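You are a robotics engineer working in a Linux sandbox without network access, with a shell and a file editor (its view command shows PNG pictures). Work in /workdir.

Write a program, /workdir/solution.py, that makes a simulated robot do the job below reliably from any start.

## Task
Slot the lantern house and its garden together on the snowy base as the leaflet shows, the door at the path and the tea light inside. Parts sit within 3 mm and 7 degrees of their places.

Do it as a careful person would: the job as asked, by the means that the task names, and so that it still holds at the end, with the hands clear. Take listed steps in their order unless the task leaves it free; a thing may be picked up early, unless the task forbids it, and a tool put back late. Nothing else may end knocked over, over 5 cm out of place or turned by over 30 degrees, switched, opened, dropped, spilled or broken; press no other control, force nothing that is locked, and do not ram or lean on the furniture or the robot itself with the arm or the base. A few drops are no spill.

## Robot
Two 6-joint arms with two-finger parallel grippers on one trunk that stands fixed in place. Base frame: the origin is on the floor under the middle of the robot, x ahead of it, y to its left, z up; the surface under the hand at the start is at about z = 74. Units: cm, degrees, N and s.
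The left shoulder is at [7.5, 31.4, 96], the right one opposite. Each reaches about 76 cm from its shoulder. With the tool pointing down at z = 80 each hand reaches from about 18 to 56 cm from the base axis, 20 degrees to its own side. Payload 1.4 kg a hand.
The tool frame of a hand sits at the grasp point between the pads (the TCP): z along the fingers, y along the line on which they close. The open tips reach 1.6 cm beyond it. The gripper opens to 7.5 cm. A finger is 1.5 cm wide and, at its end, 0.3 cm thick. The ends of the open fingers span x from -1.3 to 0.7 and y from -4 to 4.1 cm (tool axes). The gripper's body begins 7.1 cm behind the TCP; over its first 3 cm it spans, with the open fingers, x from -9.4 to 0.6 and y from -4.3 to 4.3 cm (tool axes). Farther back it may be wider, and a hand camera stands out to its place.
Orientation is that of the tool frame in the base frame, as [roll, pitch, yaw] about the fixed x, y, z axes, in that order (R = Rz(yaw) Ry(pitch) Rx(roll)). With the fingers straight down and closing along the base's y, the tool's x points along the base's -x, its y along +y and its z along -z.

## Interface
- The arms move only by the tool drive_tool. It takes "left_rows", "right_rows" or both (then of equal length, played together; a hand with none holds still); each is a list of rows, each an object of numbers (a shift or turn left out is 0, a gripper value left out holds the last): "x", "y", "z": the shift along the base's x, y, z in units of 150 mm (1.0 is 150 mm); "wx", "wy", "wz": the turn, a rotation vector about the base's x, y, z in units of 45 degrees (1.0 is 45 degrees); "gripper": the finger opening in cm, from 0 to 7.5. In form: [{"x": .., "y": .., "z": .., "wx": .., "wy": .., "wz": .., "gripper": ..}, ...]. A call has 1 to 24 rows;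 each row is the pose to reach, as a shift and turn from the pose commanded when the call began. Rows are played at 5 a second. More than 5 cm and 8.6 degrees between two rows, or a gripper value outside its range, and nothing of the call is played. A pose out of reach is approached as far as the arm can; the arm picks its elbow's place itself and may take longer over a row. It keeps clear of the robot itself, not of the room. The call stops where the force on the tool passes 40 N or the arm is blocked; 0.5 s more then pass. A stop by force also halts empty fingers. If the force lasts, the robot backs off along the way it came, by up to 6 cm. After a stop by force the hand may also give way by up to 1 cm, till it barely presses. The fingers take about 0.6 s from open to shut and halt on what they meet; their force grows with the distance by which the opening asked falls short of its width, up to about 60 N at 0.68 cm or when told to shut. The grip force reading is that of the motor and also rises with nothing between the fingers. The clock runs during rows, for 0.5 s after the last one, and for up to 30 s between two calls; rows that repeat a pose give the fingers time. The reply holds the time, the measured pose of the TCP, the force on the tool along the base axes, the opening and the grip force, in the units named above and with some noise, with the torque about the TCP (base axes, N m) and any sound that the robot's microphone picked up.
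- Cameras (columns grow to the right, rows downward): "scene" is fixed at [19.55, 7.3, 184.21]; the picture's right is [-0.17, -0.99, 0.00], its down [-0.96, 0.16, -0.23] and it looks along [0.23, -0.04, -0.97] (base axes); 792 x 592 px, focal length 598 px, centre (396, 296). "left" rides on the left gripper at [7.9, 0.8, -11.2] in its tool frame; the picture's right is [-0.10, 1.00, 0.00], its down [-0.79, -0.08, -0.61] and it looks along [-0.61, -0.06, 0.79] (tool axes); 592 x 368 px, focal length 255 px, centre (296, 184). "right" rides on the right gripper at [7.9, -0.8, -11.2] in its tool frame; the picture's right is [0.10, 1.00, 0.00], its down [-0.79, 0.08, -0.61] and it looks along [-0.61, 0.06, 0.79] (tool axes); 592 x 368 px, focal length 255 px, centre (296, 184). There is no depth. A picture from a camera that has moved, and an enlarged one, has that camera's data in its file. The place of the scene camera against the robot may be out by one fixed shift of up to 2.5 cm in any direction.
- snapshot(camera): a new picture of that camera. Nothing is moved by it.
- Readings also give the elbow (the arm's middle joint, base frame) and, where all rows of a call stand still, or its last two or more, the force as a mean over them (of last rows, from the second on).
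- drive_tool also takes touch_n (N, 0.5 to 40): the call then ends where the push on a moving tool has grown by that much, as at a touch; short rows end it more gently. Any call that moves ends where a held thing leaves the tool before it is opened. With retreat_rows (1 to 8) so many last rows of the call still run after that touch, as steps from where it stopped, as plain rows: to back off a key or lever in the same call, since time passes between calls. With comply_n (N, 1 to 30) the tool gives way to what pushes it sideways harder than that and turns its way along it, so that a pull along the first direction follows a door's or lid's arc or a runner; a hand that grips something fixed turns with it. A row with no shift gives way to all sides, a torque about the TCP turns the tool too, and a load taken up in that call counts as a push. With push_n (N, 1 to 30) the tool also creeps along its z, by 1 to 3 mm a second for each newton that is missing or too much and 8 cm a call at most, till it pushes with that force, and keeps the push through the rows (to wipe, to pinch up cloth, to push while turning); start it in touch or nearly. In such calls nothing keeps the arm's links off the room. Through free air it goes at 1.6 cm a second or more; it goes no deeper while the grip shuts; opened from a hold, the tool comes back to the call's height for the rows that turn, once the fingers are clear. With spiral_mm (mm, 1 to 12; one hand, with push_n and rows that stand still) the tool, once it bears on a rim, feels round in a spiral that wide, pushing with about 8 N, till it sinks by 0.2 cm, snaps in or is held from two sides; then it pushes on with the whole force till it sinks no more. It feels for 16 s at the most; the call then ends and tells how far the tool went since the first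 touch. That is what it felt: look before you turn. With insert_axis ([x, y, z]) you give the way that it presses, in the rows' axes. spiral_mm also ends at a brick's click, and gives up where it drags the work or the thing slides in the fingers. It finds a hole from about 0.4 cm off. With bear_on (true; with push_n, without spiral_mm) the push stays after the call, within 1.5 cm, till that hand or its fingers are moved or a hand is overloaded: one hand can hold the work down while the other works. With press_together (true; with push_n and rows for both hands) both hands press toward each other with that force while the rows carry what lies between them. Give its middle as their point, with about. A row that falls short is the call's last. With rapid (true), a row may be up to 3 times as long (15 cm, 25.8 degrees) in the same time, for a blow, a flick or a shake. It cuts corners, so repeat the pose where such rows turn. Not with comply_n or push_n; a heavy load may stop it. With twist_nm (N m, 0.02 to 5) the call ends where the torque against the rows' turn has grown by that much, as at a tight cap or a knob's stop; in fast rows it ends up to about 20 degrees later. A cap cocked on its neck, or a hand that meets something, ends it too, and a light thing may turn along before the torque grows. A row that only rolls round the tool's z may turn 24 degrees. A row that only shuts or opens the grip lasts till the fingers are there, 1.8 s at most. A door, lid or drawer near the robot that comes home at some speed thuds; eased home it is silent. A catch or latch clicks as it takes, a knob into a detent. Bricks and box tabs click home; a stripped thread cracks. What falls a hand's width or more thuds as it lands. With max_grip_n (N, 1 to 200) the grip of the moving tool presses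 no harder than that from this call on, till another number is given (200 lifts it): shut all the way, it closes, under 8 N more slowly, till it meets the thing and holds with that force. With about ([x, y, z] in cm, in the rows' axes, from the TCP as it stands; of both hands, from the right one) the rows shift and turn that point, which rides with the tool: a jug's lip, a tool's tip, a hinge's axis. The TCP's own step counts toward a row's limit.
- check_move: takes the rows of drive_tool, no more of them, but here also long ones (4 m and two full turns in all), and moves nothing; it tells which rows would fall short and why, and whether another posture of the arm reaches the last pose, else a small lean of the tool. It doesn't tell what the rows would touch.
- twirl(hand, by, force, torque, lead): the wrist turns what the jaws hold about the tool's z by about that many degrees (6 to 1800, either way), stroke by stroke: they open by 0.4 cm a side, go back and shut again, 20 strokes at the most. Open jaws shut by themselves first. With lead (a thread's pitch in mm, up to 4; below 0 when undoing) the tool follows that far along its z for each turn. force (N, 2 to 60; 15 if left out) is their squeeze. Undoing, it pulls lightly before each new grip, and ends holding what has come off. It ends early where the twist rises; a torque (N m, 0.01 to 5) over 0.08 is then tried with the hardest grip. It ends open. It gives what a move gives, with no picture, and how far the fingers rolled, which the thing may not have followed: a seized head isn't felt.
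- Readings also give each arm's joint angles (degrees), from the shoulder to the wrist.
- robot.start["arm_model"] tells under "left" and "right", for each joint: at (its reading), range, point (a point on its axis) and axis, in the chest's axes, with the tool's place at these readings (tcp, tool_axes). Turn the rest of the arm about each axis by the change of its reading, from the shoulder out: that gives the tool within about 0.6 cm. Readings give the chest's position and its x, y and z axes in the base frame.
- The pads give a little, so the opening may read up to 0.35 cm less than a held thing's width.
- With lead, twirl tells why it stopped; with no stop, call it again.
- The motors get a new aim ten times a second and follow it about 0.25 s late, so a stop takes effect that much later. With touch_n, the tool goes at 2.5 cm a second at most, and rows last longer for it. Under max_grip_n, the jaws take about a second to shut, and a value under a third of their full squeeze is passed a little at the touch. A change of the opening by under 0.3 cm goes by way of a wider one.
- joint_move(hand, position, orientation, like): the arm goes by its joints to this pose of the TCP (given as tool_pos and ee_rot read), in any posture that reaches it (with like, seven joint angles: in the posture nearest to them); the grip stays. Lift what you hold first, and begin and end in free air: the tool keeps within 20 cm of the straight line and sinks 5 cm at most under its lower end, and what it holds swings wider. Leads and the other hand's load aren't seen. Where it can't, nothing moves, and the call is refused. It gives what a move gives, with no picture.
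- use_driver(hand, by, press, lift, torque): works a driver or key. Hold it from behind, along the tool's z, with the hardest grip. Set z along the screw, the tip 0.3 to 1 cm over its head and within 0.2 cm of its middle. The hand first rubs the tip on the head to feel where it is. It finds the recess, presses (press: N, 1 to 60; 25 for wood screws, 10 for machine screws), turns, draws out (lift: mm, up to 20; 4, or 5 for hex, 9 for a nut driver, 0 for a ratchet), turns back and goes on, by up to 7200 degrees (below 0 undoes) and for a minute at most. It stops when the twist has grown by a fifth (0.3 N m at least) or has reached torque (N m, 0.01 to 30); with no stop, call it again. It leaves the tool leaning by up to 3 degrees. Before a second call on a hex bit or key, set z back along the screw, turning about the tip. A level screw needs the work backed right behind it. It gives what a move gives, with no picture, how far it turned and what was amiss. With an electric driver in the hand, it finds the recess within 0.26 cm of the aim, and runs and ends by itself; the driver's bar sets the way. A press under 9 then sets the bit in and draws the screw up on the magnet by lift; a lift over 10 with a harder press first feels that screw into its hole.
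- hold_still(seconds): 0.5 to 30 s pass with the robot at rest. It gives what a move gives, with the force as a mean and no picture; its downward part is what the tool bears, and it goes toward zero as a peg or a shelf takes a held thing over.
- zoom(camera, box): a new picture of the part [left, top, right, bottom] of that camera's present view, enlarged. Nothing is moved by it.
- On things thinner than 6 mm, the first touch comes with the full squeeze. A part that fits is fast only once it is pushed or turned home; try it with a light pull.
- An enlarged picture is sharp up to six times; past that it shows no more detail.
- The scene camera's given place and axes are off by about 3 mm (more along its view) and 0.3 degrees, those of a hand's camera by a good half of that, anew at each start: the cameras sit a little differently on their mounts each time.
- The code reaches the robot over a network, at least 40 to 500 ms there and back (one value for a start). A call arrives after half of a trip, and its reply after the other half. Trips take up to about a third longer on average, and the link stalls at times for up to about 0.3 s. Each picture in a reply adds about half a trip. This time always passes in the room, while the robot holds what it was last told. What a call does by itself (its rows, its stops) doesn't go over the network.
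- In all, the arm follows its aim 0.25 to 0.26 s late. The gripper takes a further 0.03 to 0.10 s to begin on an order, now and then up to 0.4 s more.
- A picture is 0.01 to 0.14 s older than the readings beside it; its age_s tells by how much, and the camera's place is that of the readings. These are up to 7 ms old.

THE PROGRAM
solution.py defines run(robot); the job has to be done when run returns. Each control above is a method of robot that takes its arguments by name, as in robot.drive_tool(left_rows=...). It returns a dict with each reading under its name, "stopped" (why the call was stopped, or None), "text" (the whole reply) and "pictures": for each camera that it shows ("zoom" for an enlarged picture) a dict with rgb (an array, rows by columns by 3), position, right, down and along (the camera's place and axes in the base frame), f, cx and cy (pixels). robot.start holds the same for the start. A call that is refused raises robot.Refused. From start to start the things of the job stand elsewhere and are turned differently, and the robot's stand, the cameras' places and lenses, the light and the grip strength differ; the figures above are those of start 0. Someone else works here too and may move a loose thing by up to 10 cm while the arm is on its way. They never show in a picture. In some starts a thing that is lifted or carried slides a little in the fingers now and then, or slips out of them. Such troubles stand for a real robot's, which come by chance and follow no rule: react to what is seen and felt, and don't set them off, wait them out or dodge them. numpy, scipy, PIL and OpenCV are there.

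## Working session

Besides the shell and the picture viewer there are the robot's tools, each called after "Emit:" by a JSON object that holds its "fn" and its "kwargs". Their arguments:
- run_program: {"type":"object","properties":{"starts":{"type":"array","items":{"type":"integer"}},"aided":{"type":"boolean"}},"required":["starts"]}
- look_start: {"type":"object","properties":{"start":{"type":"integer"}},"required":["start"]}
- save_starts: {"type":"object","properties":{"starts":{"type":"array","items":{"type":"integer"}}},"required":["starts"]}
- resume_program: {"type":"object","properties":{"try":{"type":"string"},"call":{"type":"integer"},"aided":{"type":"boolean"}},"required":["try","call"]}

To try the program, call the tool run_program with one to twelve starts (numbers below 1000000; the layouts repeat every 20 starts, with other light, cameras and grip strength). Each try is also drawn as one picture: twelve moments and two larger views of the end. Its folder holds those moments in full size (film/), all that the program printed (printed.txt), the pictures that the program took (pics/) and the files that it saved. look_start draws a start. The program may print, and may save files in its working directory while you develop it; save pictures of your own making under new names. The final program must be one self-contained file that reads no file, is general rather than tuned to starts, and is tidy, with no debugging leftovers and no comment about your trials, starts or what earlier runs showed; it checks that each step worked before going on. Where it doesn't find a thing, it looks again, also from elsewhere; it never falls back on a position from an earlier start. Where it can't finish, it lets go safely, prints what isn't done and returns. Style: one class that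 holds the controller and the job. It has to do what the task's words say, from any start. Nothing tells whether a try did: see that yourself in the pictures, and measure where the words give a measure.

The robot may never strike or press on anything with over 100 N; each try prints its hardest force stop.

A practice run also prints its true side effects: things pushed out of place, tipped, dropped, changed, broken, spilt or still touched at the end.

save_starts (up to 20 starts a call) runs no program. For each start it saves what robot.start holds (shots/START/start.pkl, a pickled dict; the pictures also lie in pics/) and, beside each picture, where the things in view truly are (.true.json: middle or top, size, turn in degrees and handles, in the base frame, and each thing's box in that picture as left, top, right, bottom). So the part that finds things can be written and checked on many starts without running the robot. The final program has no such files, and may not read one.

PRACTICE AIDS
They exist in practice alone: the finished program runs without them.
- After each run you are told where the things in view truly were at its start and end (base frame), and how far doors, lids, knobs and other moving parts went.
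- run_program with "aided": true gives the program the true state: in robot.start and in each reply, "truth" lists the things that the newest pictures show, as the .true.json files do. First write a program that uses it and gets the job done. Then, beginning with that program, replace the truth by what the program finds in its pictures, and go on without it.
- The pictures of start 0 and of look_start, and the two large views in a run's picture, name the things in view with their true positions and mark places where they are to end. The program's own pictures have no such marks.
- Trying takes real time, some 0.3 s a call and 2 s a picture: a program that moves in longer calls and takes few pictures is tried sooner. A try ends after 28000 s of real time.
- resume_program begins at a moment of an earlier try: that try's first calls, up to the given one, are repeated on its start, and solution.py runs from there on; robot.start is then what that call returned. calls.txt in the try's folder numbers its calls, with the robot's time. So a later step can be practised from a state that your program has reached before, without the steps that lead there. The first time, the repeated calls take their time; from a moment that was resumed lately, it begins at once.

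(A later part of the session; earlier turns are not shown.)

```bash
cd /workdir; ls; wc -l src/*.py src_v2/*.py dev/*.py; cat src/a_geometry.py
```

```text
dev
mont.py
pics
runs
shots
show_truth.py
solution.py
src
src_old
src_v1
src_v2
start0
   153 src/a_geometry.py
   258 src/b_models.py
   409 src/c_vision.py
   138 src/d_job.py
   393 src/e_control.py
   371 src/f_handling.py
   153 src_v2/a_geometry.py
   251 src_v2/b_models.py
   413 src_v2/c_vision.py
   103 src_v2/d_job.py
   393 src_v2/e_control.py
   371 src_v2/f_handling.py
    79 dev/base0.py
    22 dev/col.py
    20 dev/err7.py
    31 dev/err7b.py
    12 dev/fing.py
    48 dev/fing2.py
    48 dev/fing3.py
   128 dev/hooks.py
    20 dev/off.py
    31 dev/outl.py
    11 dev/outl2.py
    12 dev/ov.py
    23 dev/plan_all.py
     9 dev/prof.py
    10 dev/pv.py
     7 dev/raw.py
    23 dev/reg7.py
    20 dev/run_steps.py
     7 dev/run_survey.py
    11 dev/run_x.py
    36 dev/sim.py
    13 dev/step7.py
    21 dev/tall.py
    33 dev/tall2.py
    14 dev/tri.py
    34 dev/troof.py
    43 dev/troof2.py
    41 dev/tune.py
    11 dev/v.py
    34 dev/vis.py
  4258 total
"""Builds the lantern house on its snowy base, step by step as the leaflet shows.

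Every part has a solid model. The models are fitted to the edges in the pictures, which gives the
places of the parts and the true place of each hand; each grasp and insertion is aimed by that.
Units: cm and degrees. Poses are 4 x 4 matrices.
"""
from types import SimpleNamespace as Record

import cv2
import numpy as np
from scipy import ndimage
from scipy.linalg import block_diag
from scipy.optimize import least_squares
from scipy.spatial import ConvexHull, KDTree
from scipy.spatial.transform import Rotation

# ---------------------------------------------------------------------------------------- poses

norm = np.linalg.norm
AROUND = np.r_[np.eye(3), -np.eye(3)]


def inv(pose):
    back = np.swapaxes(pose, -1, -2).copy()
    back[..., :3, 3] = -np.einsum('...ij,...j->...i', back[..., :3, :3], pose[..., :3, 3])
    back[..., 3, :3] = 0
    return back


def shift(x=0.0, y=0.0, z=0.0):
    pose = np.zeros(np.broadcast(x, y, z).shape + (4, 4)) + np.eye(4)
    pose[..., 0, 3], pose[..., 1, 3], pose[..., 2, 3] = x, y, z
    return pose


def turn(axis, degrees):
    i, j = {'x': (1, 2), 'y': (2, 0), 'z': (0, 1)}[axis]
    cos, sin = np.cos(np.radians(degrees)), np.sin(np.radians(degrees))
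    pose = np.zeros(np.shape(degrees) + (4, 4)) + np.eye(4)
    pose[..., i, i], pose[..., i, j], pose[..., j, i], pose[..., j, j] = cos, -sin, sin, cos
    return pose


def planar(x, y, z, yaw):
    return shift(x, y, z) @ turn('z', yaw)


def raised(pose, height):
    return shift(z=height) @ pose


def from_vector(vector):
    """The pose of a shift and a rotation vector."""
    vector = np.asarray(vector, float)
    pose = shift(vector[..., 0], vector[..., 1], vector[..., 2])
    pose[..., :3, :3] = Rotation.from_rotvec(vector[..., 3:], degrees=True).as_matrix()
    return pose


def to_vector(pose):
    rotation = Rotation.from_matrix(pose[..., :3, :3]).as_rotvec(degrees=True)
    return np.concatenate([pose[..., :3, 3], rotation], -1)


def tidy(pose):
    return from_vector(to_vector(pose))


def apply(pose, points):
    return np.asarray(points, float) @ np.swapaxes(pose[..., :3, :3], -1, -2) + pose[..., None, :3, 3]


def yaw_of(pose):
    return np.degrees(np.arctan2(pose[..., 1, 0], pose[..., 0, 0]))


def tilt_of(pose):
    return np.degrees(np.arccos(np.clip(pose[..., 2, 2], -1, 1)))


def wrap(degrees):
    return (degrees + 180) % 360 - 180


def apart(a, b):
    """Distance and angle between two poses."""
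    vector = to_vector(inv(a) @ b)
    return norm(vector[..., :3], axis=-1), norm(vector[..., 3:], axis=-1)


def between(start, goal, shares):
    """Poses at these shares of the straight way."""
    vector = to_vector(inv(start) @ goal)
    return start @ from_vector(np.outer(shares, vector))


def row_shares(start, goal, step, degrees):
    distance, angle = apart(start, goal)
    count = int(max(1, np.ceil(distance / step), np.ceil(angle / degrees)))
    return np.arange(1, count + 1) / count


# ------------------------------------------------------------------------------------- the arms

SIDE = {'left': 1, 'right': -1}
SHOULDER_X, SHOULDER_Y, SHOULDER_Z, SHOULDER_OUT = 6.0, 30.0, 96.0, 2.0
UPPER_ARM, FOREARM, WRIST, STRAIGHT_ELBOW = 26.4, 25.225, 7.4, 13.78
ARM_REACH = 45.0
WRIST_TO_TCP = shift(4.4, 0, 16.63)
FINGERTIP = 1.6
FINGERS_DOWN = turn('y', 180)
JOINT_LOW = np.array([-100, -40, 21, -60, 25, -118])
JOINT_HIGH = np.array([100, 110, 160, 88, 155, 118])


def forward(hand, joints):
    """Tool pose for joint angles (any leading shape)."""
    side = SIDE[hand]
    swing, shoulder, elbow, pitch, lean, roll = np.moveaxis(np.asarray(joints, float), -1, 0)
    return (shift(SHOULDER_X, side * SHOULDER_Y, SHOULDER_Z) @ turn('z', -side * swing) @ shift(SHOULDER_OUT)
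            @ turn('y', shoulder) @ shift(z=UPPER_ARM) @ turn('y', elbow - STRAIGHT_ELBOW) @ shift(z=FOREARM)
            @ turn('y', pitch + STRAIGHT_ELBOW - 180) @ shift(z=-WRIST) @ turn('x', side * (lean - 90))
            @ turn('z', side * roll) @ FINGERS_DOWN @ WRIST_TO_TCP)


def inverse(hand, pose, least_elbow=STRAIGHT_ELBOW):
    """Joint angles for tool poses; the hand falls short where the elbow would have to open further."""
    side = SIDE[hand]
    wrist = pose @ inv(WRIST_TO_TCP) @ FINGERS_DOWN
    x, y, z = np.moveaxis(wrist[..., :3, 3] - [SHOULDER_X, side * SHOULDER_Y, SHOULDER_Z], -1, 0)
    swing = np.degrees(np.arctan2(y, x))
    local = turn('z', -swing) @ wrist
    out = np.arctan2(-local[..., 0, 2], local[..., 2, 2])
    lean = np.degrees(np.arcsin(np.clip(-local[..., 1, 2], -1, 1)))
    roll = np.degrees(np.arctan2(local[..., 1, 0], local[..., 1, 1]))
    reach, rise = np.hypot(x, y) - SHOULDER_OUT - WRIST * np.sin(out), z + WRIST * np.cos(out)
    cos = (reach ** 2 + rise ** 2 - UPPER_ARM ** 2 - FOREARM ** 2) / (2 * UPPER_ARM * FOREARM)
    bend = np.maximum(np.arccos(np.clip(cos, -1, 1)), np.radians(least_elbow - STRAIGHT_ELBOW))
    shoulder = 90 - np.degrees(np.arctan2(rise, reach)
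                               + np.arctan2(FOREARM * np.sin(bend), UPPER_ARM + FOREARM * np.cos(bend)))
    elbow = STRAIGHT_ELBOW + np.degrees(bend)
    return np.stack([-side * swing, shoulder, elbow, 180 - np.degrees(out) - shoulder - elbow,
                     90 + side * lean, side * roll], -1)


def joint_margin(joints):
    return np.minimum(joints - JOINT_LOW, JOINT_HIGH - joints).min(-1)


def hand_pose(x, y, z, heading=0.0, tilt=0.0):
    """A tool pose whose camera looks along the heading, with the fingers tilted that way."""
    return planar(x, y, z, heading) @ turn('y', -tilt) @ FINGERS_DOWN
```

```bash
cd /workdir; cat src/b_models.py
```

```text
# ----------------------------------------------------------------------------- models of things

# The world's origin is the middle of the board's top, with y along its length, to the robot's left.
BOARD_OVER_FLOOR, TABLE_Z, BOARD_HALF, BASE_HEIGHT, PLY = 74.9, -0.9, (14.95, 30.95), 2.2, 0.3
TABLE, SAFE_GROUND = np.array([(-21, -55), (45, 48)]), np.array([(-15, -46), (15, 31)])
OAK, TEAL, GRID, WHITE = (207, 180, 142), (50, 97, 97), (85, 130, 128), (235, 229, 220)
SLOT, STONE, CREAM, WOOD = (70, 55, 40), (175, 165, 150), (232, 216, 170), (205, 168, 120)
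RED, GREEN, BEIGE, BROWN = (155, 56, 48), (54, 90, 52), (190, 176, 142), (130, 90, 70)
TAN, BLACK, FLAME = (145, 106, 72), (50, 50, 50), (240, 160, 50)


def solid(points, colour, rim=None, decal=False):
    """A convex piece; the faces that don't look along y have the rim's colour."""
    points = np.asarray(points, float)
    hull = ConvexHull(points)
    _, first, face = np.unique(hull.equations.round(4) + 0.0, axis=0, return_index=True, return_inverse=True)
    planes, face = hull.equations[first], face.ravel()
    edges = [np.delete(hull.simplices[i], k) for i, row in enumerate(hull.neighbors)
             for k, j in enumerate(row) if i < j and face[i] != face[j]]
    colours = np.where(abs(planes[:, 1:2]) > 0.99, colour, rim or colour)
    return Record(points=points[hull.vertices], planes=planes, edges=points[np.array(edges)],
                  colours=colours, decal=decal)


def prism(outline, axis, low, high, colour, rim=None, decal=False):
    points = [np.insert(np.asarray(outline, float), axis, level, axis=1) for level in (low, high)]
    return solid(np.vstack(points), colour, rim, decal)


def rectangle(left, right, low, high):
    return [(left, low), (right, low), (right, high), (left, high)]


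def ellipse(x, y, rx, ry, count=16):
    angles = (np.arange(count) + 0.5) * 2 * np.pi / count
    grow = 2 / (1 + np.cos(np.pi / count))
    return np.c_[x + grow * rx * np.cos(angles), y + grow * ry * np.sin(angles)]


def mirrored(outline):
    return [(-x, z) for x, z in outline]


def symmetric(outline):
    return list(outline) + mirrored(outline)


def ply(outline, colour, rim=WOOD):
    return prism(outline, 1, -PLY / 2, PLY / 2, colour, rim)


def ply_pair(outline, colour):
    return [ply(outline, colour), ply(mirrored(outline), colour)]


def tab(half, colour, rim=WOOD):
    return ply(symmetric([(half - 0.2, 0), (half, 0.25), (half, 1)]), colour, rim)


def printed(outline, colour):
    """A mark on both faces of a plate."""
    return prism(outline, 1, -PLY / 2 - 0.005, PLY / 2 + 0.005, colour, decal=True)


def paint(outline, colour):
    return prism(outline, 2, -0.01, 0.003, colour, decal=True)


def shape(solids, spacing=0.6):
    """Pieces put together, with points along their edges for clearance checks."""
    edges = np.vstack([s.edges for s in solids])
    bodies = [s for s in solids if not s.decal]
    skin = np.vstack([np.linspace(a, b, int(norm(b - a) / spacing) + 2) for s in bodies for a, b in s.edges])
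    skin = skin[np.unique(np.floor(skin / (spacing / 2)), axis=0, return_index=True)[1]]

    def padded(arrays):
        return np.array([np.resize(each, (max(map(len, arrays)), each.shape[1])) for each in arrays], float)

    corners = np.vstack([s.points for s in solids])
    low, high = corners.min(0), corners.max(0)
    return Record(edges=edges, skin=skin, corners=corners[ConvexHull(corners).vertices],
                  low=low, high=high, centre=(low + high) / 2, size=high - low,
                  points=padded([s.points for s in solids]), planes=padded([s.planes for s in solids]),
                  colours=padded([s.colours for s in solids]), body=np.vstack([s.planes for s in bodies]),
                  starts=np.cumsum([len(s.planes) for s in bodies[:-1]], dtype=int))


def wall_shape(door):
    if door:
        marks = [np.vstack([ellipse(0, 4, 0.87, 0.87), rectangle(-0.87, 0.87, 1.13, 4)])]
        marks += [rectangle(x - 0.845, x + 0.845, 3.43, 5.37) for x in (-2.1, 2.1)]
    else:
        marks = [rectangle(x - 0.845, x + 0.845, 3, 4.94) for x in (-1.9, 0, 1.9)]
    return shape([tab(2.4, RED), ply(rectangle(-4.8, 4.8, 1, 3.75), RED),
                  ply(symmetric([(3.42, 3.75), (3.42, 6.2), (3.22, 6.6)]), RED)]
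                 + ply_pair([(3.78, 3.75), (4.8, 3.75), (4.8, 6.6), (3.98, 6.6), (3.78, 6.2)], RED)
                 + [printed(mark, WHITE) for mark in marks])


def gable_shape():
    return shape([ply(symmetric([(4, 2.8), (4, 5.2), (0, 9.2)]), BEIGE),
                  ply(symmetric([(2.42, 0), (2.62, 0.4), (2.62, 2.8)]), BEIGE)]
                 + ply_pair([(3.18, 0), (4, 0), (4, 2.8), (2.98, 2.8), (2.98, 0.4)], BEIGE)
                 + [printed(rectangle(-0.82, 0.82, 2, 3.9), RED)])


def tabbed_tree_shape():
    return shape([tab(1.2, GREEN), ply(symmetric([(2.4, 1), (2.4, 1.3), (1.4, 3.4)]), GREEN),
                  ply(symmetric([(1.9, 3.4), (1.5, 4.35)]), GREEN)]
                 + ply_pair([(0.18, 4.35), (1.5, 4.35), (0.97, 5.6), (0.18, 5.6)], GREEN)
                 + ply_pair([(0.18, 5.6), (1.4, 5.6), (0.67, 7.8), (0.38, 7.8), (0.18, 7.4)], GREEN))


def pointed_tree_shape():
    return shape(ply_pair([(0.38, 0), (2.4, 0), (2.4, 0.3), (1.4, 2.4), (0.18, 2.4), (0.18, 0.4)], GREEN)
                 + ply_pair([(0.18, 2.4), (1.9, 2.4), (1.48, 3.4), (0.18, 3.4)], GREEN)
                 + [ply(symmetric([(1.48, 3.4), (0.97, 4.6)]), GREEN), ply(symmetric([(1.4, 4.6), (0.67, 6.8)]), GREEN),
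                    ply(symmetric([(0.67, 6.8), (0, 8.2)]), WHITE)])


def fence_shape():
    picket = np.array(symmetric([(0.34, 1), (0.34, 3.45), (0, 3.9)]))
    return shape([tab(2.2, TAN), ply(rectangle(-3.34, 3.34, 1, 1.35), TAN), ply(rectangle(-3.34, 3.34, 2.6, 3), TAN)]
                 + [ply(picket + (x, 0), TAN) for x in np.linspace(-3, 3, 6)])


def snowman_shape():
    return shape([tab(0.9, WHITE), ply(ellipse(0, 2.05, 1.5, 1.5, 20), WHITE), ply(ellipse(0, 4.15, 1.05, 1.05), WHITE),
                  ply(rectangle(-0.95, 0.95, 5, 5.25), BLACK), ply(rectangle(-0.6, 0.6, 5.25, 6.4), BLACK),
                  printed(symmetric([(0.75, 3.15), (0.7, 3.52)]), RED)])


def light_shape():
    flame = [(x, y, z) for x, y in ellipse(0, 0, 0.36, 0.36, 8) for z in (2.3, 2.65)] + [(0, 0, 3.45), (0, 0, 1.6)]
    return shape([prism(ellipse(0, 0, 1.8, 1.8, 24), 2, 0, 1.6, WHITE), solid(flame, FLAME)])


ROOF_INSIDE, ROOF_RIDGE, CHIMNEY_X = 4.59, 5.01, 2.0


def roof_shape():
    """Its origin lies on the table when it stands on its eaves; x runs along the ridge."""
    solids = []
    for s in (1, -1):
        def snow(corners, s=s):
            points = [(np.clip(x, -4.7, 4.7), s * y, ROOF_RIDGE - y + rise) for x, y in corners for rise in (-0.01, 0.005)]
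            return solid(points, WHITE, decal=True)

        solids.append(prism([(0, ROOF_INSIDE), (0, ROOF_RIDGE), (s * 4.8, 0.21), (s * 4.59, 0)], 0, -4.7, 4.7, BROWN))
        solids.append(snow(rectangle(-4.7, 4.7, 0, 1.54)))
        solids += [snow(np.array(symmetric([(0.68, 1.54), (0.12, 2.27)])) + (x, 0)) for x in np.linspace(-4.7, 4.7, 7)]
        solids += [prism([(0, ROOF_INSIDE), (s * 2.18, 2.42), (s * 1.7, 1.94), (0, 3.64)], 0, x - 0.12, x + 0.12, WHITE)
                   for x in (-4.12, 4.12)]
    for x, radius in [(x, 0.51) for x in np.linspace(-3.64, 0.44, 5)] + [(3.73, 0.67)]:
        top = [(x + radius * np.cos(a), 6.78 - radius + radius * np.sin(a)) for a in np.linspace(0, np.pi, 6)]
        solids.append(ply([(x - radius, 4.8), (x + radius, 4.8)] + top, WHITE, WHITE))
    return shape(solids)


def chimney_shape():
    legs = [prism([(s * 1.2, 0), (s * 1.2, 3.7), (0, 3.7), (0, 1.2)], 0, -1, 1, RED) for s in (1, -1)]
    return shape(legs + [prism(rectangle(-1.1, 1.1, -1.3, 1.3), 2, 3.7, 4, WHITE)])


RING_Y = 2.5
SLOTS = {'door wall': (0, -0.3, 4.88), 'window wall': (0, 5.3, 4.88), 'left': (-8.3, 3.5, 2.48),
         'right': (8.3, -1.2, 2.48), 'snowman': (3, -5.6, 1.88), 'fence': (-5.2, -5.8, 4.48)}


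def base_shape():
    """Its origin lies in the middle of its top; the path leads toward -y."""
    outer, inner = ellipse(0, RING_Y, 2.15, 2.15, 20), ellipse(0, RING_Y, 1.88, 1.88, 20)
    stones = [(0, -1.7), (-0.4, -3.1), (0.1, -4.5), (-0.3, -5.9), (0.1, -7.2)]
    return shape([prism(rectangle(-11, 11, -8, 8), 2, -BASE_HEIGHT, 0, WHITE)]
                 + [paint(rectangle(x - size / 2, x + size / 2, y - 0.32, y + 0.32), SLOT) for x, y, size in SLOTS.values()]
                 + [paint(ellipse(x, y, 0.64, 0.47, 10), STONE) for x, y in stones]
                 + [prism([outer[i - 1], outer[i], inner[i], inner[i - 1]], 2, 0, 0.5, CREAM) for i in range(20)], 1.0)


# Where each flat part stands on the board (x, y, yaw), and the length of its rack.
RACKS = {'door wall': (-12, 21.5, -90, 4.8), 'window wall': (-6.5, 21.5, -90, 4.8),
         'first gable': (-9, -16.5, 0, 4.0), 'second gable': (-9, -21.7, 0, 4.0),
         'first tabbed half': (-1, 17.5, -90, 2.4), 'second tabbed half': (-1, 26, -90, 2.4),
         'first pointed half': (-2.5, -27.2, 0, 4.4), 'second pointed half': (-11, -27.2, 0, 4.4),
         'snowman': (5, 17, -90, 1.8), 'fence': (5, 25.5, -90, 4.4)}
RACK_POINTS = np.vstack([apply(planar(x, y, 0, yaw), [(u, v, 0) for u, v in rectangle(-size / 2, size / 2, -0.7, 0.7)])
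                         for x, y, yaw, size in RACKS.values()])


def board_shape():
    x, y = BOARD_HALF
    solids = [prism(rectangle(-x, x, -y, y), 2, low, high, colour)
              for low, high, colour in ((-0.1, 0, TEAL), (TABLE_Z, -0.1, TAN))]
    solids += [paint(rectangle(x - 0.05, x + 0.05, -30, 30), GRID) for x in range(-10, 11, 5)]
    solids += [paint(rectangle(-14, 14, y - 0.05, y + 0.05), GRID) for y in range(-25, 26, 5)]
    for x, y, yaw, length in RACKS.values():
        for s in (1, -1):
            outline = [(u, s * v, 0) for u, v in rectangle(-length / 2, length / 2, 0.2, 0.68)]
            solids.append(prism(apply(planar(x, y, 0, yaw), outline)[:, :2], 2, 0, 0.8, WOOD))
    return shape(solids, 5.0)


def leaflet_shape():
    """Its origin lies in the middle of its foot; it leans toward +x."""
    return shape([prism([(0, 0.2), (18.9, 26.5), (19.2, 26.3), (0.3, 0)], 1, -21, 21, WHITE)], 3.0)


def finger_shape(side):
    """In the tool's axes, with the pad's tip at y = 0."""
    levels = [(1.6, -0.58, 0, 0.24), (1.45, -0.73, 0.02, 0.31), (-1.05, -3.17, 0.13, 0.76), (-4.0, -5.38, 0.23, 2.0),
              (-6.3, -9.0, 0.3, 2.4)]
    rings = [[(x, side * y, z) for x in (0.6, back) for y in (inner, outer)] for z, back, inner, outer in levels]
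    return shape([solid(a + b, BLACK) for a, b in zip(rings, rings[1:])])


def hand_shape():
    """The gripper's body, the wrist, and the camera on its bracket, in the tool's axes."""
    return shape([prism(rectangle(-9.5, 0.7, -4.4, 4.4), 2, -10.1, -6.6, BLACK),
                  prism(ellipse(-4.4, 0, 3.2, 3.2, 8), 2, -16, -10.1, BLACK),
                  prism(ellipse(-4.4, 0, 4.6, 4.6, 8), 2, -24, -16, BLACK),
                  prism(rectangle(-1.5, 9, -1.5, 1.5), 2, -15.5, -12.8, BLACK),
                  prism(rectangle(6.2, 11.2, -2.5, 2.5), 2, -14, -10, BLACK)], 1.5)


def trunk_shape():
    """The robot's cross-beam and shoulders."""
    return shape([prism(rectangle(-5, 16.5, -46, 46), 2, 70, 87, BLACK)]
                 + [prism(ellipse(SHOULDER_X, s * SHOULDER_Y, 8, 8, 8), 2, 88, 104, BLACK) for s in (1, -1)], 4.0)


def inside(points, area, margin=0.0):
    return ((points[..., :2] > area[0] + margin) & (points[..., :2] < area[1] - margin)).all(-1)


def ground(points):
    return np.where((abs(points[..., :2]) < BOARD_HALF).all(-1), 0, TABLE_Z)


def distance_to(model, points, limit=3.0):
    """The least distance of each set of points from a shape; above the limit it is only a lower bound."""
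    distance = np.maximum(model.low - points, points - model.high).max(-1)
    near = distance < limit
    if near.any():
        beyond = model.body.astype(np.float32) @ np.c_[points[near], np.ones(near.sum())].T.astype(np.float32)
        distance[near] = np.maximum(distance[near], np.min([piece.max(0) for piece in np.split(beyond, model.starts)], 0))
    return distance.min(-1)


def clearance(model, poses, other, other_pose):
    """The gap between a shape at each of the poses and another shape, up to 3 cm."""
    relative, gap = inv(other_pose) @ poses, np.full(len(poses), 3.0)
    corners = apply(relative, model.corners)
    near = np.flatnonzero(np.maximum(other.low - corners.max(1), corners.min(1) - other.high).max(1) < 3)
    for some in np.array_split(near, len(near) // 50 + 1) if len(near) else ():
        gap[some] = np.minimum(distance_to(other, apply(relative[some], model.skin)),
                               distance_to(model, apply(inv(relative[some]), other.skin)))
    return np.minimum(gap, 3.0)
```

```bash
cd /workdir; cat src/c_vision.py
```

```text
# --------------------------------------------------------------------------------------- vision

OPPONENT = np.array([[0.2, 0.2, 0.2], [1, -1, 0], [-0.35, -0.35, 0.7]], np.float32).T
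RANDOM = np.random.default_rng(0)


def thing(name, model=None, pose=None, parent=None):
    """A frame in the world, with or without a shape. Its pose counts from its parent."""
    pose = np.eye(4) if pose is None else pose
    return Record(name=name, shape=model, pose=pose, parent=parent, share=0.0, amount=0.0, flat=False)


def world(item):
    return item.pose if item.parent is None else world(item.parent) @ item.pose


def rides_on(item, carrier):
    return item is carrier or (item.parent is not None and rides_on(item.parent, carrier))


def camera_pose(picture):
    pose = shift(*picture['position'])
    axes = np.array([picture['right'], picture['down'], picture['along']], float).T
    pose[:3, :3] = Rotation.from_matrix(axes).as_matrix()
    return pose


def make_view(picture, camera):
    rgb = np.asarray(picture['rgb'], np.float32)
    return Record(camera=camera, f=picture['f'], centre=np.array([picture['cx'], picture['cy']], float), rgb=rgb,
                  size=np.array(rgb.shape[1::-1]), image=cv2.GaussianBlur(rgb @ OPPONENT, (0, 0), 0.7),
                  slopes={}, enlarged=None)


def to_pixels(view, points):
    """Points in the camera's axes as pixels."""
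    return view.centre + view.f * points[..., :2] / np.maximum(points[..., 2:], 0.5)


def project(view, points):
    return to_pixels(view, apply(inv(world(view.camera)), points))


def rays(view, pixels):
    """Directions in the camera's axes, of depth 1."""
    return np.concatenate([(pixels - view.centre) / view.f, np.ones(pixels.shape[:-1] + (1,))], -1)


def on_level(view, pixels, z):
    """Where the pixels' rays meet a horizontal plane."""
    pose = world(view.camera)
    directions = rays(view, np.asarray(pixels, float)) @ pose[:3, :3].T
    return pose[:3, 3] + directions * (z - pose[2, 3]) / np.minimum(directions[..., 2:], -1e-3)


def cast(view, things, pixels):
    """Depth, thing and shaded colour that the model shows at these pixels."""
    (x, y, _), camera = rays(view, pixels).T.astype(np.float32, order='C'), inv(world(view.camera))
    depth, owner = np.full(len(pixels), np.inf, np.float32), np.full(len(pixels), -1)
    colour = np.tile(np.array(OAK, float), (len(pixels), 1))

    def within(low, high, some):
        return (x[some] > low[0]) & (x[some] < high[0]) & (y[some] > low[1]) & (y[some] < high[1]) & (depth[some] > low[2])

    for index, item in enumerate(things):
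        model, pose = item.shape, camera @ world(item)
        seen = apply(pose, model.points).T.astype(np.float32)
        seen[:2] /= np.maximum(seen[2], 0.1)
        low, high = seen.min(1), seen.max(1)
        low[:2, low[2] < 0.5], high[:2, low[2] < 0.5], low[2, high[2] < 0.5] = -np.inf, np.inf, np.inf
        near = np.flatnonzero(within(low.min(1), high.max(1), slice(None)))
        if not len(near):
            continue
        piece, ray = np.nonzero(within(low[..., None], high[..., None], near))
        (a, b, c, d), ray = (model.planes @ inv(pose)).T.astype(np.float32).take(piece, 2), near[ray]
        slope = a * x[ray] + b * y[ray] + c
        reach = -d / np.where(slope == 0, 1e-9, slope)
        entry = np.where(slope < 0, reach, -np.inf)
        enter, leave = entry.max(0), np.where(slope < 0, np.inf, reach).min(0)
        hit = np.flatnonzero((enter > 0.5) & (enter < np.minimum(leave, depth[ray])))
        hit = hit[np.argsort(-enter[hit])]
        piece, face, ray = piece[hit], entry[:, hit].argmax(0), ray[hit]
        shade = 0.7 + 0.3 * model.planes[..., :3] @ world(item)[2, :3]
        depth[ray], owner[ray], colour[ray] = enter[hit], index, (model.colours * shade[..., None])[piece, face]
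    return depth, owner, colour


def edge_on(view, item):
    way = (inv(world(item)) @ world(view.camera))[:3, 3] - item.shape.centre
    return item.flat and abs(way[1]) < 0.2 * norm(way)


def edge_samples(view, things, wanted, spacing=7.0):
    """Points on the wanted things' visible edges, with the change of colour to expect across them.
    Between faces of one colour the light decides which is the brighter, so the change may go either way."""
    camera, found = inv(world(view.camera)), []
    for index, item in enumerate(things):
        if not any(item is w for w in wanted):
            continue
        pose = camera @ world(item)
        ends = item.shape.edges
        pieces = np.ceil(norm(ends[:, 1] - ends[:, 0], axis=1) / 3).astype(int)
        edge = np.repeat(np.arange(len(ends)), pieces)
        rank = np.arange(len(edge)) - np.repeat(np.cumsum(pieces) - pieces, pieces)
        span = (ends[edge, 1] - ends[edge, 0]) / pieces[edge, None]
        start = ends[edge, 0] + span * rank[:, None]
        a, b = apply(pose, start), apply(pose, start + span)
        line = to_pixels(view, b) - to_pixels(view, a)
        length = norm(line, axis=1)
        count = np.where((np.minimum(a[:, 2], b[:, 2]) > 3) & (length > 2.5), np.ceil(length / spacing), 0).astype(int)
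        edge = np.repeat(np.arange(len(start)), count)
        along = (np.arange(len(edge)) - np.repeat(np.cumsum(count) - count, count) + 0.5) / count[edge]
        points = start[edge] + span[edge] * along[:, None]
        seen = apply(pose, points)
        pixels = to_pixels(view, seen)
        keep = ((pixels > 3) & (pixels < view.size - 3)).all(1)
        if view.enlarged is not None:
            keep &= ((pixels < view.enlarged[:2]) | (pixels > view.enlarged[2:])).any(1)
        normal = line[edge, ::-1] * (1, -1) / length[edge, None]
        weight = np.minimum(length[edge] / count[edge] / spacing, 1)
        found.append(np.c_[np.full(len(edge), index), points, pixels, normal, seen[:, 2], weight][keep])
    rows = np.vstack(found) if found else np.zeros((0, 10))
    cell = np.c_[rows[:, 0], np.floor(rows[:, 4:6] / 1.5), np.round(abs(rows[:, 6]) * 4), np.floor(rows[:, 8] * 2)]
    rows = rows[np.unique(cell, axis=0, return_index=True)[1]]
    rows = rows[cast(view, things, rows[:, 4:6])[0] > rows[:, 8] - 0.06]
    beside = rows[:, 4:6] + np.array([-1.3, -0.4, 0.4, 1.3])[:, None, None] * rows[:, 6:8]
    depth, owner, colour = (a.reshape((4, len(rows)) + a.shape[1:]) for a in cast(view, things, beside.reshape(-1, 2)))
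    contrast = (colour[2] + colour[3] - colour[0] - colour[1]) / 2 @ OPPONENT
    masked = ((owner != rows[:, 0]) & (depth < rows[:, 8] - 0.5)).any(0)
    either = (colour_angle(colour, colour[0]) < 0.01).all(0)
    outline = np.ptp(np.minimum(depth[1:3], 200), axis=0) > 0.4
    keep = ((norm(contrast, axis=1) > 9) | either & outline) & (owner == rows[:, 0]).any(0) & ~masked
    contrast[either] = np.maximum(abs(contrast[either]), (25, 0, 0))
    rows = rows[keep]
    trusted = np.array([not edge_on(view, item) for item in things])[rows[:, 0].astype(int)]
    return Record(owner=rows[:, 0].astype(int), points=rows[:, 1:4], pixels=rows[:, 4:6], normal=rows[:, 6:8],
                  depth=rows[:, 8], weight=rows[:, 9], contrast=contrast[keep], either=either[keep], trusted=trusted)


def sample_image(image, pixels):
    flat = (pixels.reshape(-1, pixels.shape[-2], 2) - 0.5).astype(np.float32)
    values = cv2.remap(image, flat[..., 0], flat[..., 1], cv2.INTER_LINEAR, borderMode=cv2.BORDER_REPLICATE)
    return values.reshape(pixels.shape[:-1] + (-1,))


def likeness(change, contrast, either):
    """How strong a change of colour is in the expected way, and from 0 to 1 how well it agrees."""
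    size = norm(contrast, axis=-1)
    along = (change * contrast).sum(-1) / size
    along = np.maximum(along, -along * either)
    return along, along / (along + 0.25 * size + 3) * (along / (norm(change, axis=-1) + 1e-3)) ** 2


def edge_peaks(view, samples, reach):
    """The likeliest edges across each sample: their offsets in pixels and their merits."""
    steps = np.arange(-reach - 2, reach + 3.0)
    line = samples.pixels[:, None] + steps[:, None] * samples.normal[:, None]
    tangent = samples.normal[:, None, ::-1] * (1, -1)
    profile = sum(sample_image(view.image, line + k * tangent) for k in (-1.5, 0, 1.5)) / 3
    change = (profile[:, 2:] - profile[:, :-2]) * 1.5
    strength, merit = likeness(change, samples.contrast[:, None], samples.either[:, None])
    before, here, after = strength[:, :-2], strength[:, 1:-1], strength[:, 2:]
    merit = merit[:, 1:-1] * ((here >= before) & (here > after))
    offset = steps[2:-2] + np.clip(0.5 * (before - after) / np.minimum(before - 2 * here + after, -1e-6), -0.5, 0.5)
    best = np.argsort(-merit, axis=1)[:, :4]
    return np.take_along_axis(offset, best, 1), np.take_along_axis(merit, best, 1)


def placed(things, samples):
    poses = np.array([world(item) for item in things])[samples.owner]
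    return np.einsum('nij,nj->ni', poses[:, :3, :3], samples.points) + poses[:, :3, 3]


def carried(view, things, samples, item):
    """For each sample: 1 if it moves with the frame, -1 if the camera does, 0 if both or neither."""
    riders = np.array([rides_on(other, item) for other in things], float)
    return riders[samples.owner] - rides_on(view.camera, item)


def freedom(item, spread, pivot=None):
    """How far a frame may be off, in the pivot's axes: standard deviations of its shift and turn, or a covariance."""
    pivot = np.eye(4) if pivot is None else inv(world(item)) @ pivot
    root = np.linalg.cholesky(spread) if np.ndim(spread) == 2 else np.diag(np.maximum(spread, 1e-3))
    return Record(item=item, pivot=tidy(pivot), root=root, expected=item.pose @ pivot)


def nudge(free, step):
    free.item.pose = tidy(free.item.pose @ free.pivot @ from_vector(step) @ inv(free.pivot))


def linearised(view, things, samples, freedoms):
    """How far each sample has moved across its edge, and the derivative by the frames' poses."""
    points, camera = placed(things, samples), world(view.camera)
    seen = apply(inv(camera), points)
    moved = ((to_pixels(view, seen) - samples.pixels) * samples.normal).sum(1)
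    pull = np.c_[samples.normal, -(samples.normal * seen[:, :2]).sum(1) / seen[:, 2]] * (view.f / seen[:, 2:])
    columns = []
    for free in freedoms:
        pose = world(free.item) @ free.pivot
        way = pull @ camera[:3, :3].T @ pose[:3, :3]
        lever = np.radians(np.cross(apply(inv(pose), points), way))
        columns.append(np.c_[way, lever] * carried(view, things, samples, free.item)[:, None])
    return moved, np.hstack(columns)


def refine(views, things, wanted, freedoms, reaches=(10, 4)):
    """Fits the free frames to the edges. Notes on each wanted thing the amount of its edges in view and the
    share that agree. Returns the covariance of the frames."""
    root = block_diag(*[free.root for free in freedoms])
    stiffness = np.linalg.inv(root @ root.T)
    for reach in reaches:
        sets = [(view, edge_samples(view, things, wanted)) for view in views]
        sets = [(view, samples, *edge_peaks(view, samples, reach)) for view, samples in sets if len(samples.owner)]
        for width in np.r_[np.geomspace(reach * 0.6, 1.0, 7), 1.0]:
            normal = stiffness
            gradient = -stiffness @ np.concatenate([to_vector(inv(free.expected) @ free.item.pose @ free.pivot)
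                                                    for free in freedoms])
            agree, total = np.zeros(len(things)), np.zeros(len(things))
            for view, samples, offsets, merits in sets:
                moved, jacobian = linearised(view, things, samples, freedoms)
                noise = np.hypot(0.7, 0.012 * view.f / samples.depth)
                loose = norm(jacobian @ root, axis=1)
                scale = np.hypot(noise, np.minimum(width, 2 * loose))[:, None]
                miss = offsets - moved[:, None]
                votes = merits ** 2 / (1 + (miss / scale) ** 2 / 2) ** 2
                best = votes.argmax(1)[:, None]
                miss, vote, merit = (np.take_along_axis(a, best, 1)[:, 0] for a in (miss, votes, merits))
                weight = vote * samples.weight * samples.trusted / noise ** 2
                normal = normal + jacobian.T @ (jacobian * weight[:, None])
                gradient += jacobian.T @ (weight * miss)
                good = (merit > 0.25) & (abs(miss) < 1 + noise)
                agree += np.bincount(samples.owner, samples.weight * good, len(things))
                total += np.bincount(samples.owner, samples.weight, len(things))
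            for free, change in zip(freedoms, np.linalg.solve(normal, gradient).reshape(-1, 6)):
                nudge(free, change)
    for item, good, amount in zip(things, agree, total):
        if any(item is other for other in wanted):
            item.share, item.amount = good / max(amount, 1e-6), amount
    return np.linalg.inv(normal)


def slopes(view, blur):
    if blur not in view.slopes:
        smooth = cv2.GaussianBlur(view.image, (0, 0), blur)
        view.slopes[blur] = [np.ascontiguousarray(g * 2.5 * blur, np.float32) for g in np.gradient(smooth, axis=(1, 0))]
    return view.slopes[blur]


def search(view, things, wanted, free, count=500):
    """Moves one frame, within its freedom, to where the edges agree best. Returns their mean likeness."""
    samples = edge_samples(view, things, wanted)
    sign = carried(view, things, samples, free.item)
    chosen = RANDOM.permutation(np.flatnonzero(sign * samples.trusted))
    chosen = chosen[np.argsort(-samples.weight[chosen] * RANDOM.uniform(0.2, 1, len(chosen)))[:240]]
    if len(chosen) < 6:
        return 0.0
    pose = world(free.item) @ free.pivot
    points, to_camera = apply(inv(pose), placed(things, samples)[chosen]), inv(world(view.camera)) @ pose
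    normal, contrast = samples.normal[chosen].astype(np.float32), samples.contrast[chosen].astype(np.float32)
    jacobian = linearised(view, things, samples, [free])[1][chosen] @ free.root
    stretch, axes = np.linalg.eigh(jacobian.T @ jacobian / len(chosen))
    stretch = np.sqrt(np.maximum(stretch, 1e-9))
    width, best = stretch.max(), np.zeros((1, 6))
    while True:
        steps = RANDOM.normal(size=(count, 6)) * np.minimum(1, width / stretch) @ axes.T
        steps[:len(best)] = 0
        tries = best[np.arange(count) % len(best)] + steps
        moves = from_vector(tries @ free.root.T)
        pixels = to_pixels(view, apply(to_camera @ (moves if sign[chosen[0]] > 0 else inv(moves)), points))
        across, down = slopes(view, 2.0 ** int(np.clip(np.log2(width / 2), 0, 3)))
        change = sample_image(across, pixels) * normal[:, :1] + sample_image(down, pixels) * normal[:, 1:]
        inside = ((pixels > 0) & (pixels < view.size)).all(-1)
        merit = np.where(inside, likeness(change, contrast, samples.either[chosen])[1], 0.12).mean(1)
        merit -= 0.002 * (tries ** 2).sum(1)
        best = tries[np.argsort(-merit)[:12]]
        if width < 2.5:
            nudge(free, free.root @ best[0])
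            return merit.max()
        width /= 1.8


def colour_angle(a, b):
    cos = (a * np.asarray(b, float)).sum(-1) / (norm(a, axis=-1) * norm(b, axis=-1) + 1e-6)
    return np.arccos(np.clip(cos, -1, 1))


def balanced_colours(view):
    """Every other pixel with its colour, balanced so that the board has its usual one."""
    rgb = cv2.resize(view.rgb, None, fx=0.5, fy=0.5, interpolation=cv2.INTER_AREA)
    pixels = np.indices(rgb.shape[:2])[::-1].reshape(2, -1).T * 2 + 1.0
    rgb = rgb.reshape(-1, 3)
    board = colour_angle(rgb, TEAL) < 0.12
    return pixels, rgb * (TEAL / np.median(rgb[board], 0) if board.sum() > 200 else 1)


def spot_map(points, weights, cell=0.5, half=110):
    """Sums the weights on a level grid; returns it with the coordinate of each row and column."""
    edges = np.arange(-half, half + cell, cell)
    grid = np.histogram2d(points[:, 0], points[:, 1], (edges, edges), weights=weights)[0]
    return grid.astype(np.float32), edges[:-1] + cell / 2


def fit_board(view, free):
    """Moves the frame that carries the camera till the board's colour lies on the board and the table's beside it."""
    pixels, rgb = balanced_colours(view)
    size = view.size[::-1] // 2
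    teal, oak = (ndimage.binary_opening(((colour_angle(rgb, colour) < limit) & (rgb.sum(1) > 120)).reshape(size),
                                        iterations=2) for colour, limit in ((TEAL, 0.12), (OAK, 0.07)))
    if teal.sum() < 1500:
        return
    hull = cv2.convexHull(np.argwhere(teal)[:, ::-1].astype(np.int32))
    inside = cv2.fillConvexPoly(np.zeros(size, np.uint8), hull, 1) > 0
    outline = inside & ~ndimage.binary_erosion(inside)
    on_edge = ndimage.binary_dilation(teal) & ndimage.binary_dilation(oak & ~inside, iterations=4)
    pixels, on_edge, start = pixels[outline.ravel()], on_edge[outline], free.item.pose

    def misses(step):
        free.item.pose = start
        nudge(free, free.root @ step)
        outside = (abs(on_level(view, pixels, 0)[:, :2]) - BOARD_HALF).max(1)
        return np.r_[np.where(on_edge, outside, np.maximum(outside, 0)), 0.3 * step]

    rough = least_squares(misses, np.zeros(6), loss='soft_l1').x
    misses(least_squares(misses, rough, loss='cauchy', f_scale=0.4).x)


def colour_gap(a, b):
    """How unlike two colours are; shade counts for little."""
    return np.hypot(colour_angle(a, b), 0.1 * np.log((norm(a, axis=-1) + 1) / norm(b, axis=-1)))


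def sightings(view, things, item, blind):
    """Patches of the item's colours that the known things don't account for: their middles and their areas."""
    pixels, rgb = balanced_colours(view)
    own = np.min([colour_gap(rgb, colour) for colour in item.colours], 0)
    pixels, rgb, own = pixels[own < 0.12], rgb[own < 0.12], own[own < 0.12]
    _, owner, expected = cast(view, things, pixels)
    hidden = np.isin(owner, [i for i, other in enumerate(things) if any(other is b for b in blind)])
    level, width = min(item.shape.size) / 2, max(item.shape.size) / 1.5
    points = on_level(view, pixels, level)[(own + 0.02 < colour_gap(rgb, expected)) & ~hidden]
    grid, axis = spot_map(points, (2 * norm(points - world(view.camera)[:3, 3], axis=1) / view.f) ** 2)
    patch = (cv2.GaussianBlur(grid, (0, 0), width) - cv2.GaussianBlur(grid, (0, 0), 2 * width)) * 2 * np.pi * width ** 2
    peaks = np.argwhere((patch == ndimage.maximum_filter(patch, 7)) & (patch > 0.03 * width ** 2))
    return np.c_[axis[peaks], np.full(len(peaks), level)], patch[tuple(peaks.T)]


def middle(item):
    return apply(world(item), [item.shape.centre])[0]


def corners_of(item):
    return apply(world(item), item.shape.corners)


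def resting(model, pose):
    """The shape turned as in the pose, with its middle over the origin and its lowest point on it."""
    return shift(*-apply(pose, [model.centre])[0, :2], -apply(pose, model.corners)[:, 2].min()) @ pose


def lying(item, spot, yaw, rest):
    """The item's pose when it rests on the ground with its middle over the spot."""
    return planar(*spot[:2], ground(np.asarray(spot)), yaw) @ resting(item.shape, rest)


def settled(item):
    """The pose into which the item falls when it is let go on level ground."""
    turned = min((world(item) @ inv(rest) for rest in item.rests), key=tilt_of)
    return lying(item, middle(item), yaw_of(turned), inv(turned) @ world(item))


def upright_freedom(item, slide, rise, rock, spin):
    return freedom(item, [slide, slide, rise, rock, rock, spin], shift(*middle(item)))


def evidence(item):
    return item.amount * (2 * item.share - 1)


def recognise(views, things, item, poses, rise, rock):
    """Tries the item near each of the poses, and leaves it in the one that fits best."""
    slide, trials, fits = 0.25 + 0.1 * max(item.shape.size), [], []
    for item.pose in poses:
        trials.append((search(views[-1], things, [item], upright_freedom(item, slide, rise, rock, 10), 200), item.pose))
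    for _, item.pose in sorted(trials, key=lambda trial: -trial[0])[:5]:
        search(views[-1], things, [item], upright_freedom(item, slide / 3, rise, rock, 4), 300)
        refine(views, things, [item], [upright_freedom(item, 0.5, rise, rock, 5)], (6, 4))
        fits.append((evidence(item), item.pose, item.share, item.amount))
    _, item.pose, item.share, item.amount = max(fits, key=lambda fit: fit[0])


def compare_twin(view, things, item):
    """Weighs the item's pose against the turned one that looks nearly the same, and keeps the likelier."""
    fits, start = [], item.pose
    for yaw in (0, item.twin):
        item.pose = start @ turn('z', yaw)
        search(view, things, [item], upright_freedom(item, 0.3, 0.15, 2, 3), 300)
        refine([view], things, [item], [upright_freedom(item, 0.4, 0.2, 2, 3)], (6, 4))
        fits.append((evidence(item), item.pose, item.share, item.amount))
    lead = item.lead + fits[0][0] - fits[1][0]
    item.lead, (_, item.pose, item.share, item.amount) = abs(lead), fits[int(lead < 0)]


def zoom_box(view, points):
    """The part of the picture, in its own proportions, that holds the points."""
    pixels = project(view, points).clip(0, view.size)
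    size = view.size * np.clip(((pixels.max(0) - pixels.min(0) + 16) / view.size).max(), 1 / 5.5, 0.6)
    corner = np.clip((pixels.max(0) + pixels.min(0) - size) / 2, 0, view.size - size)
    return [int(value) for value in (*corner, *(corner + size))]
```

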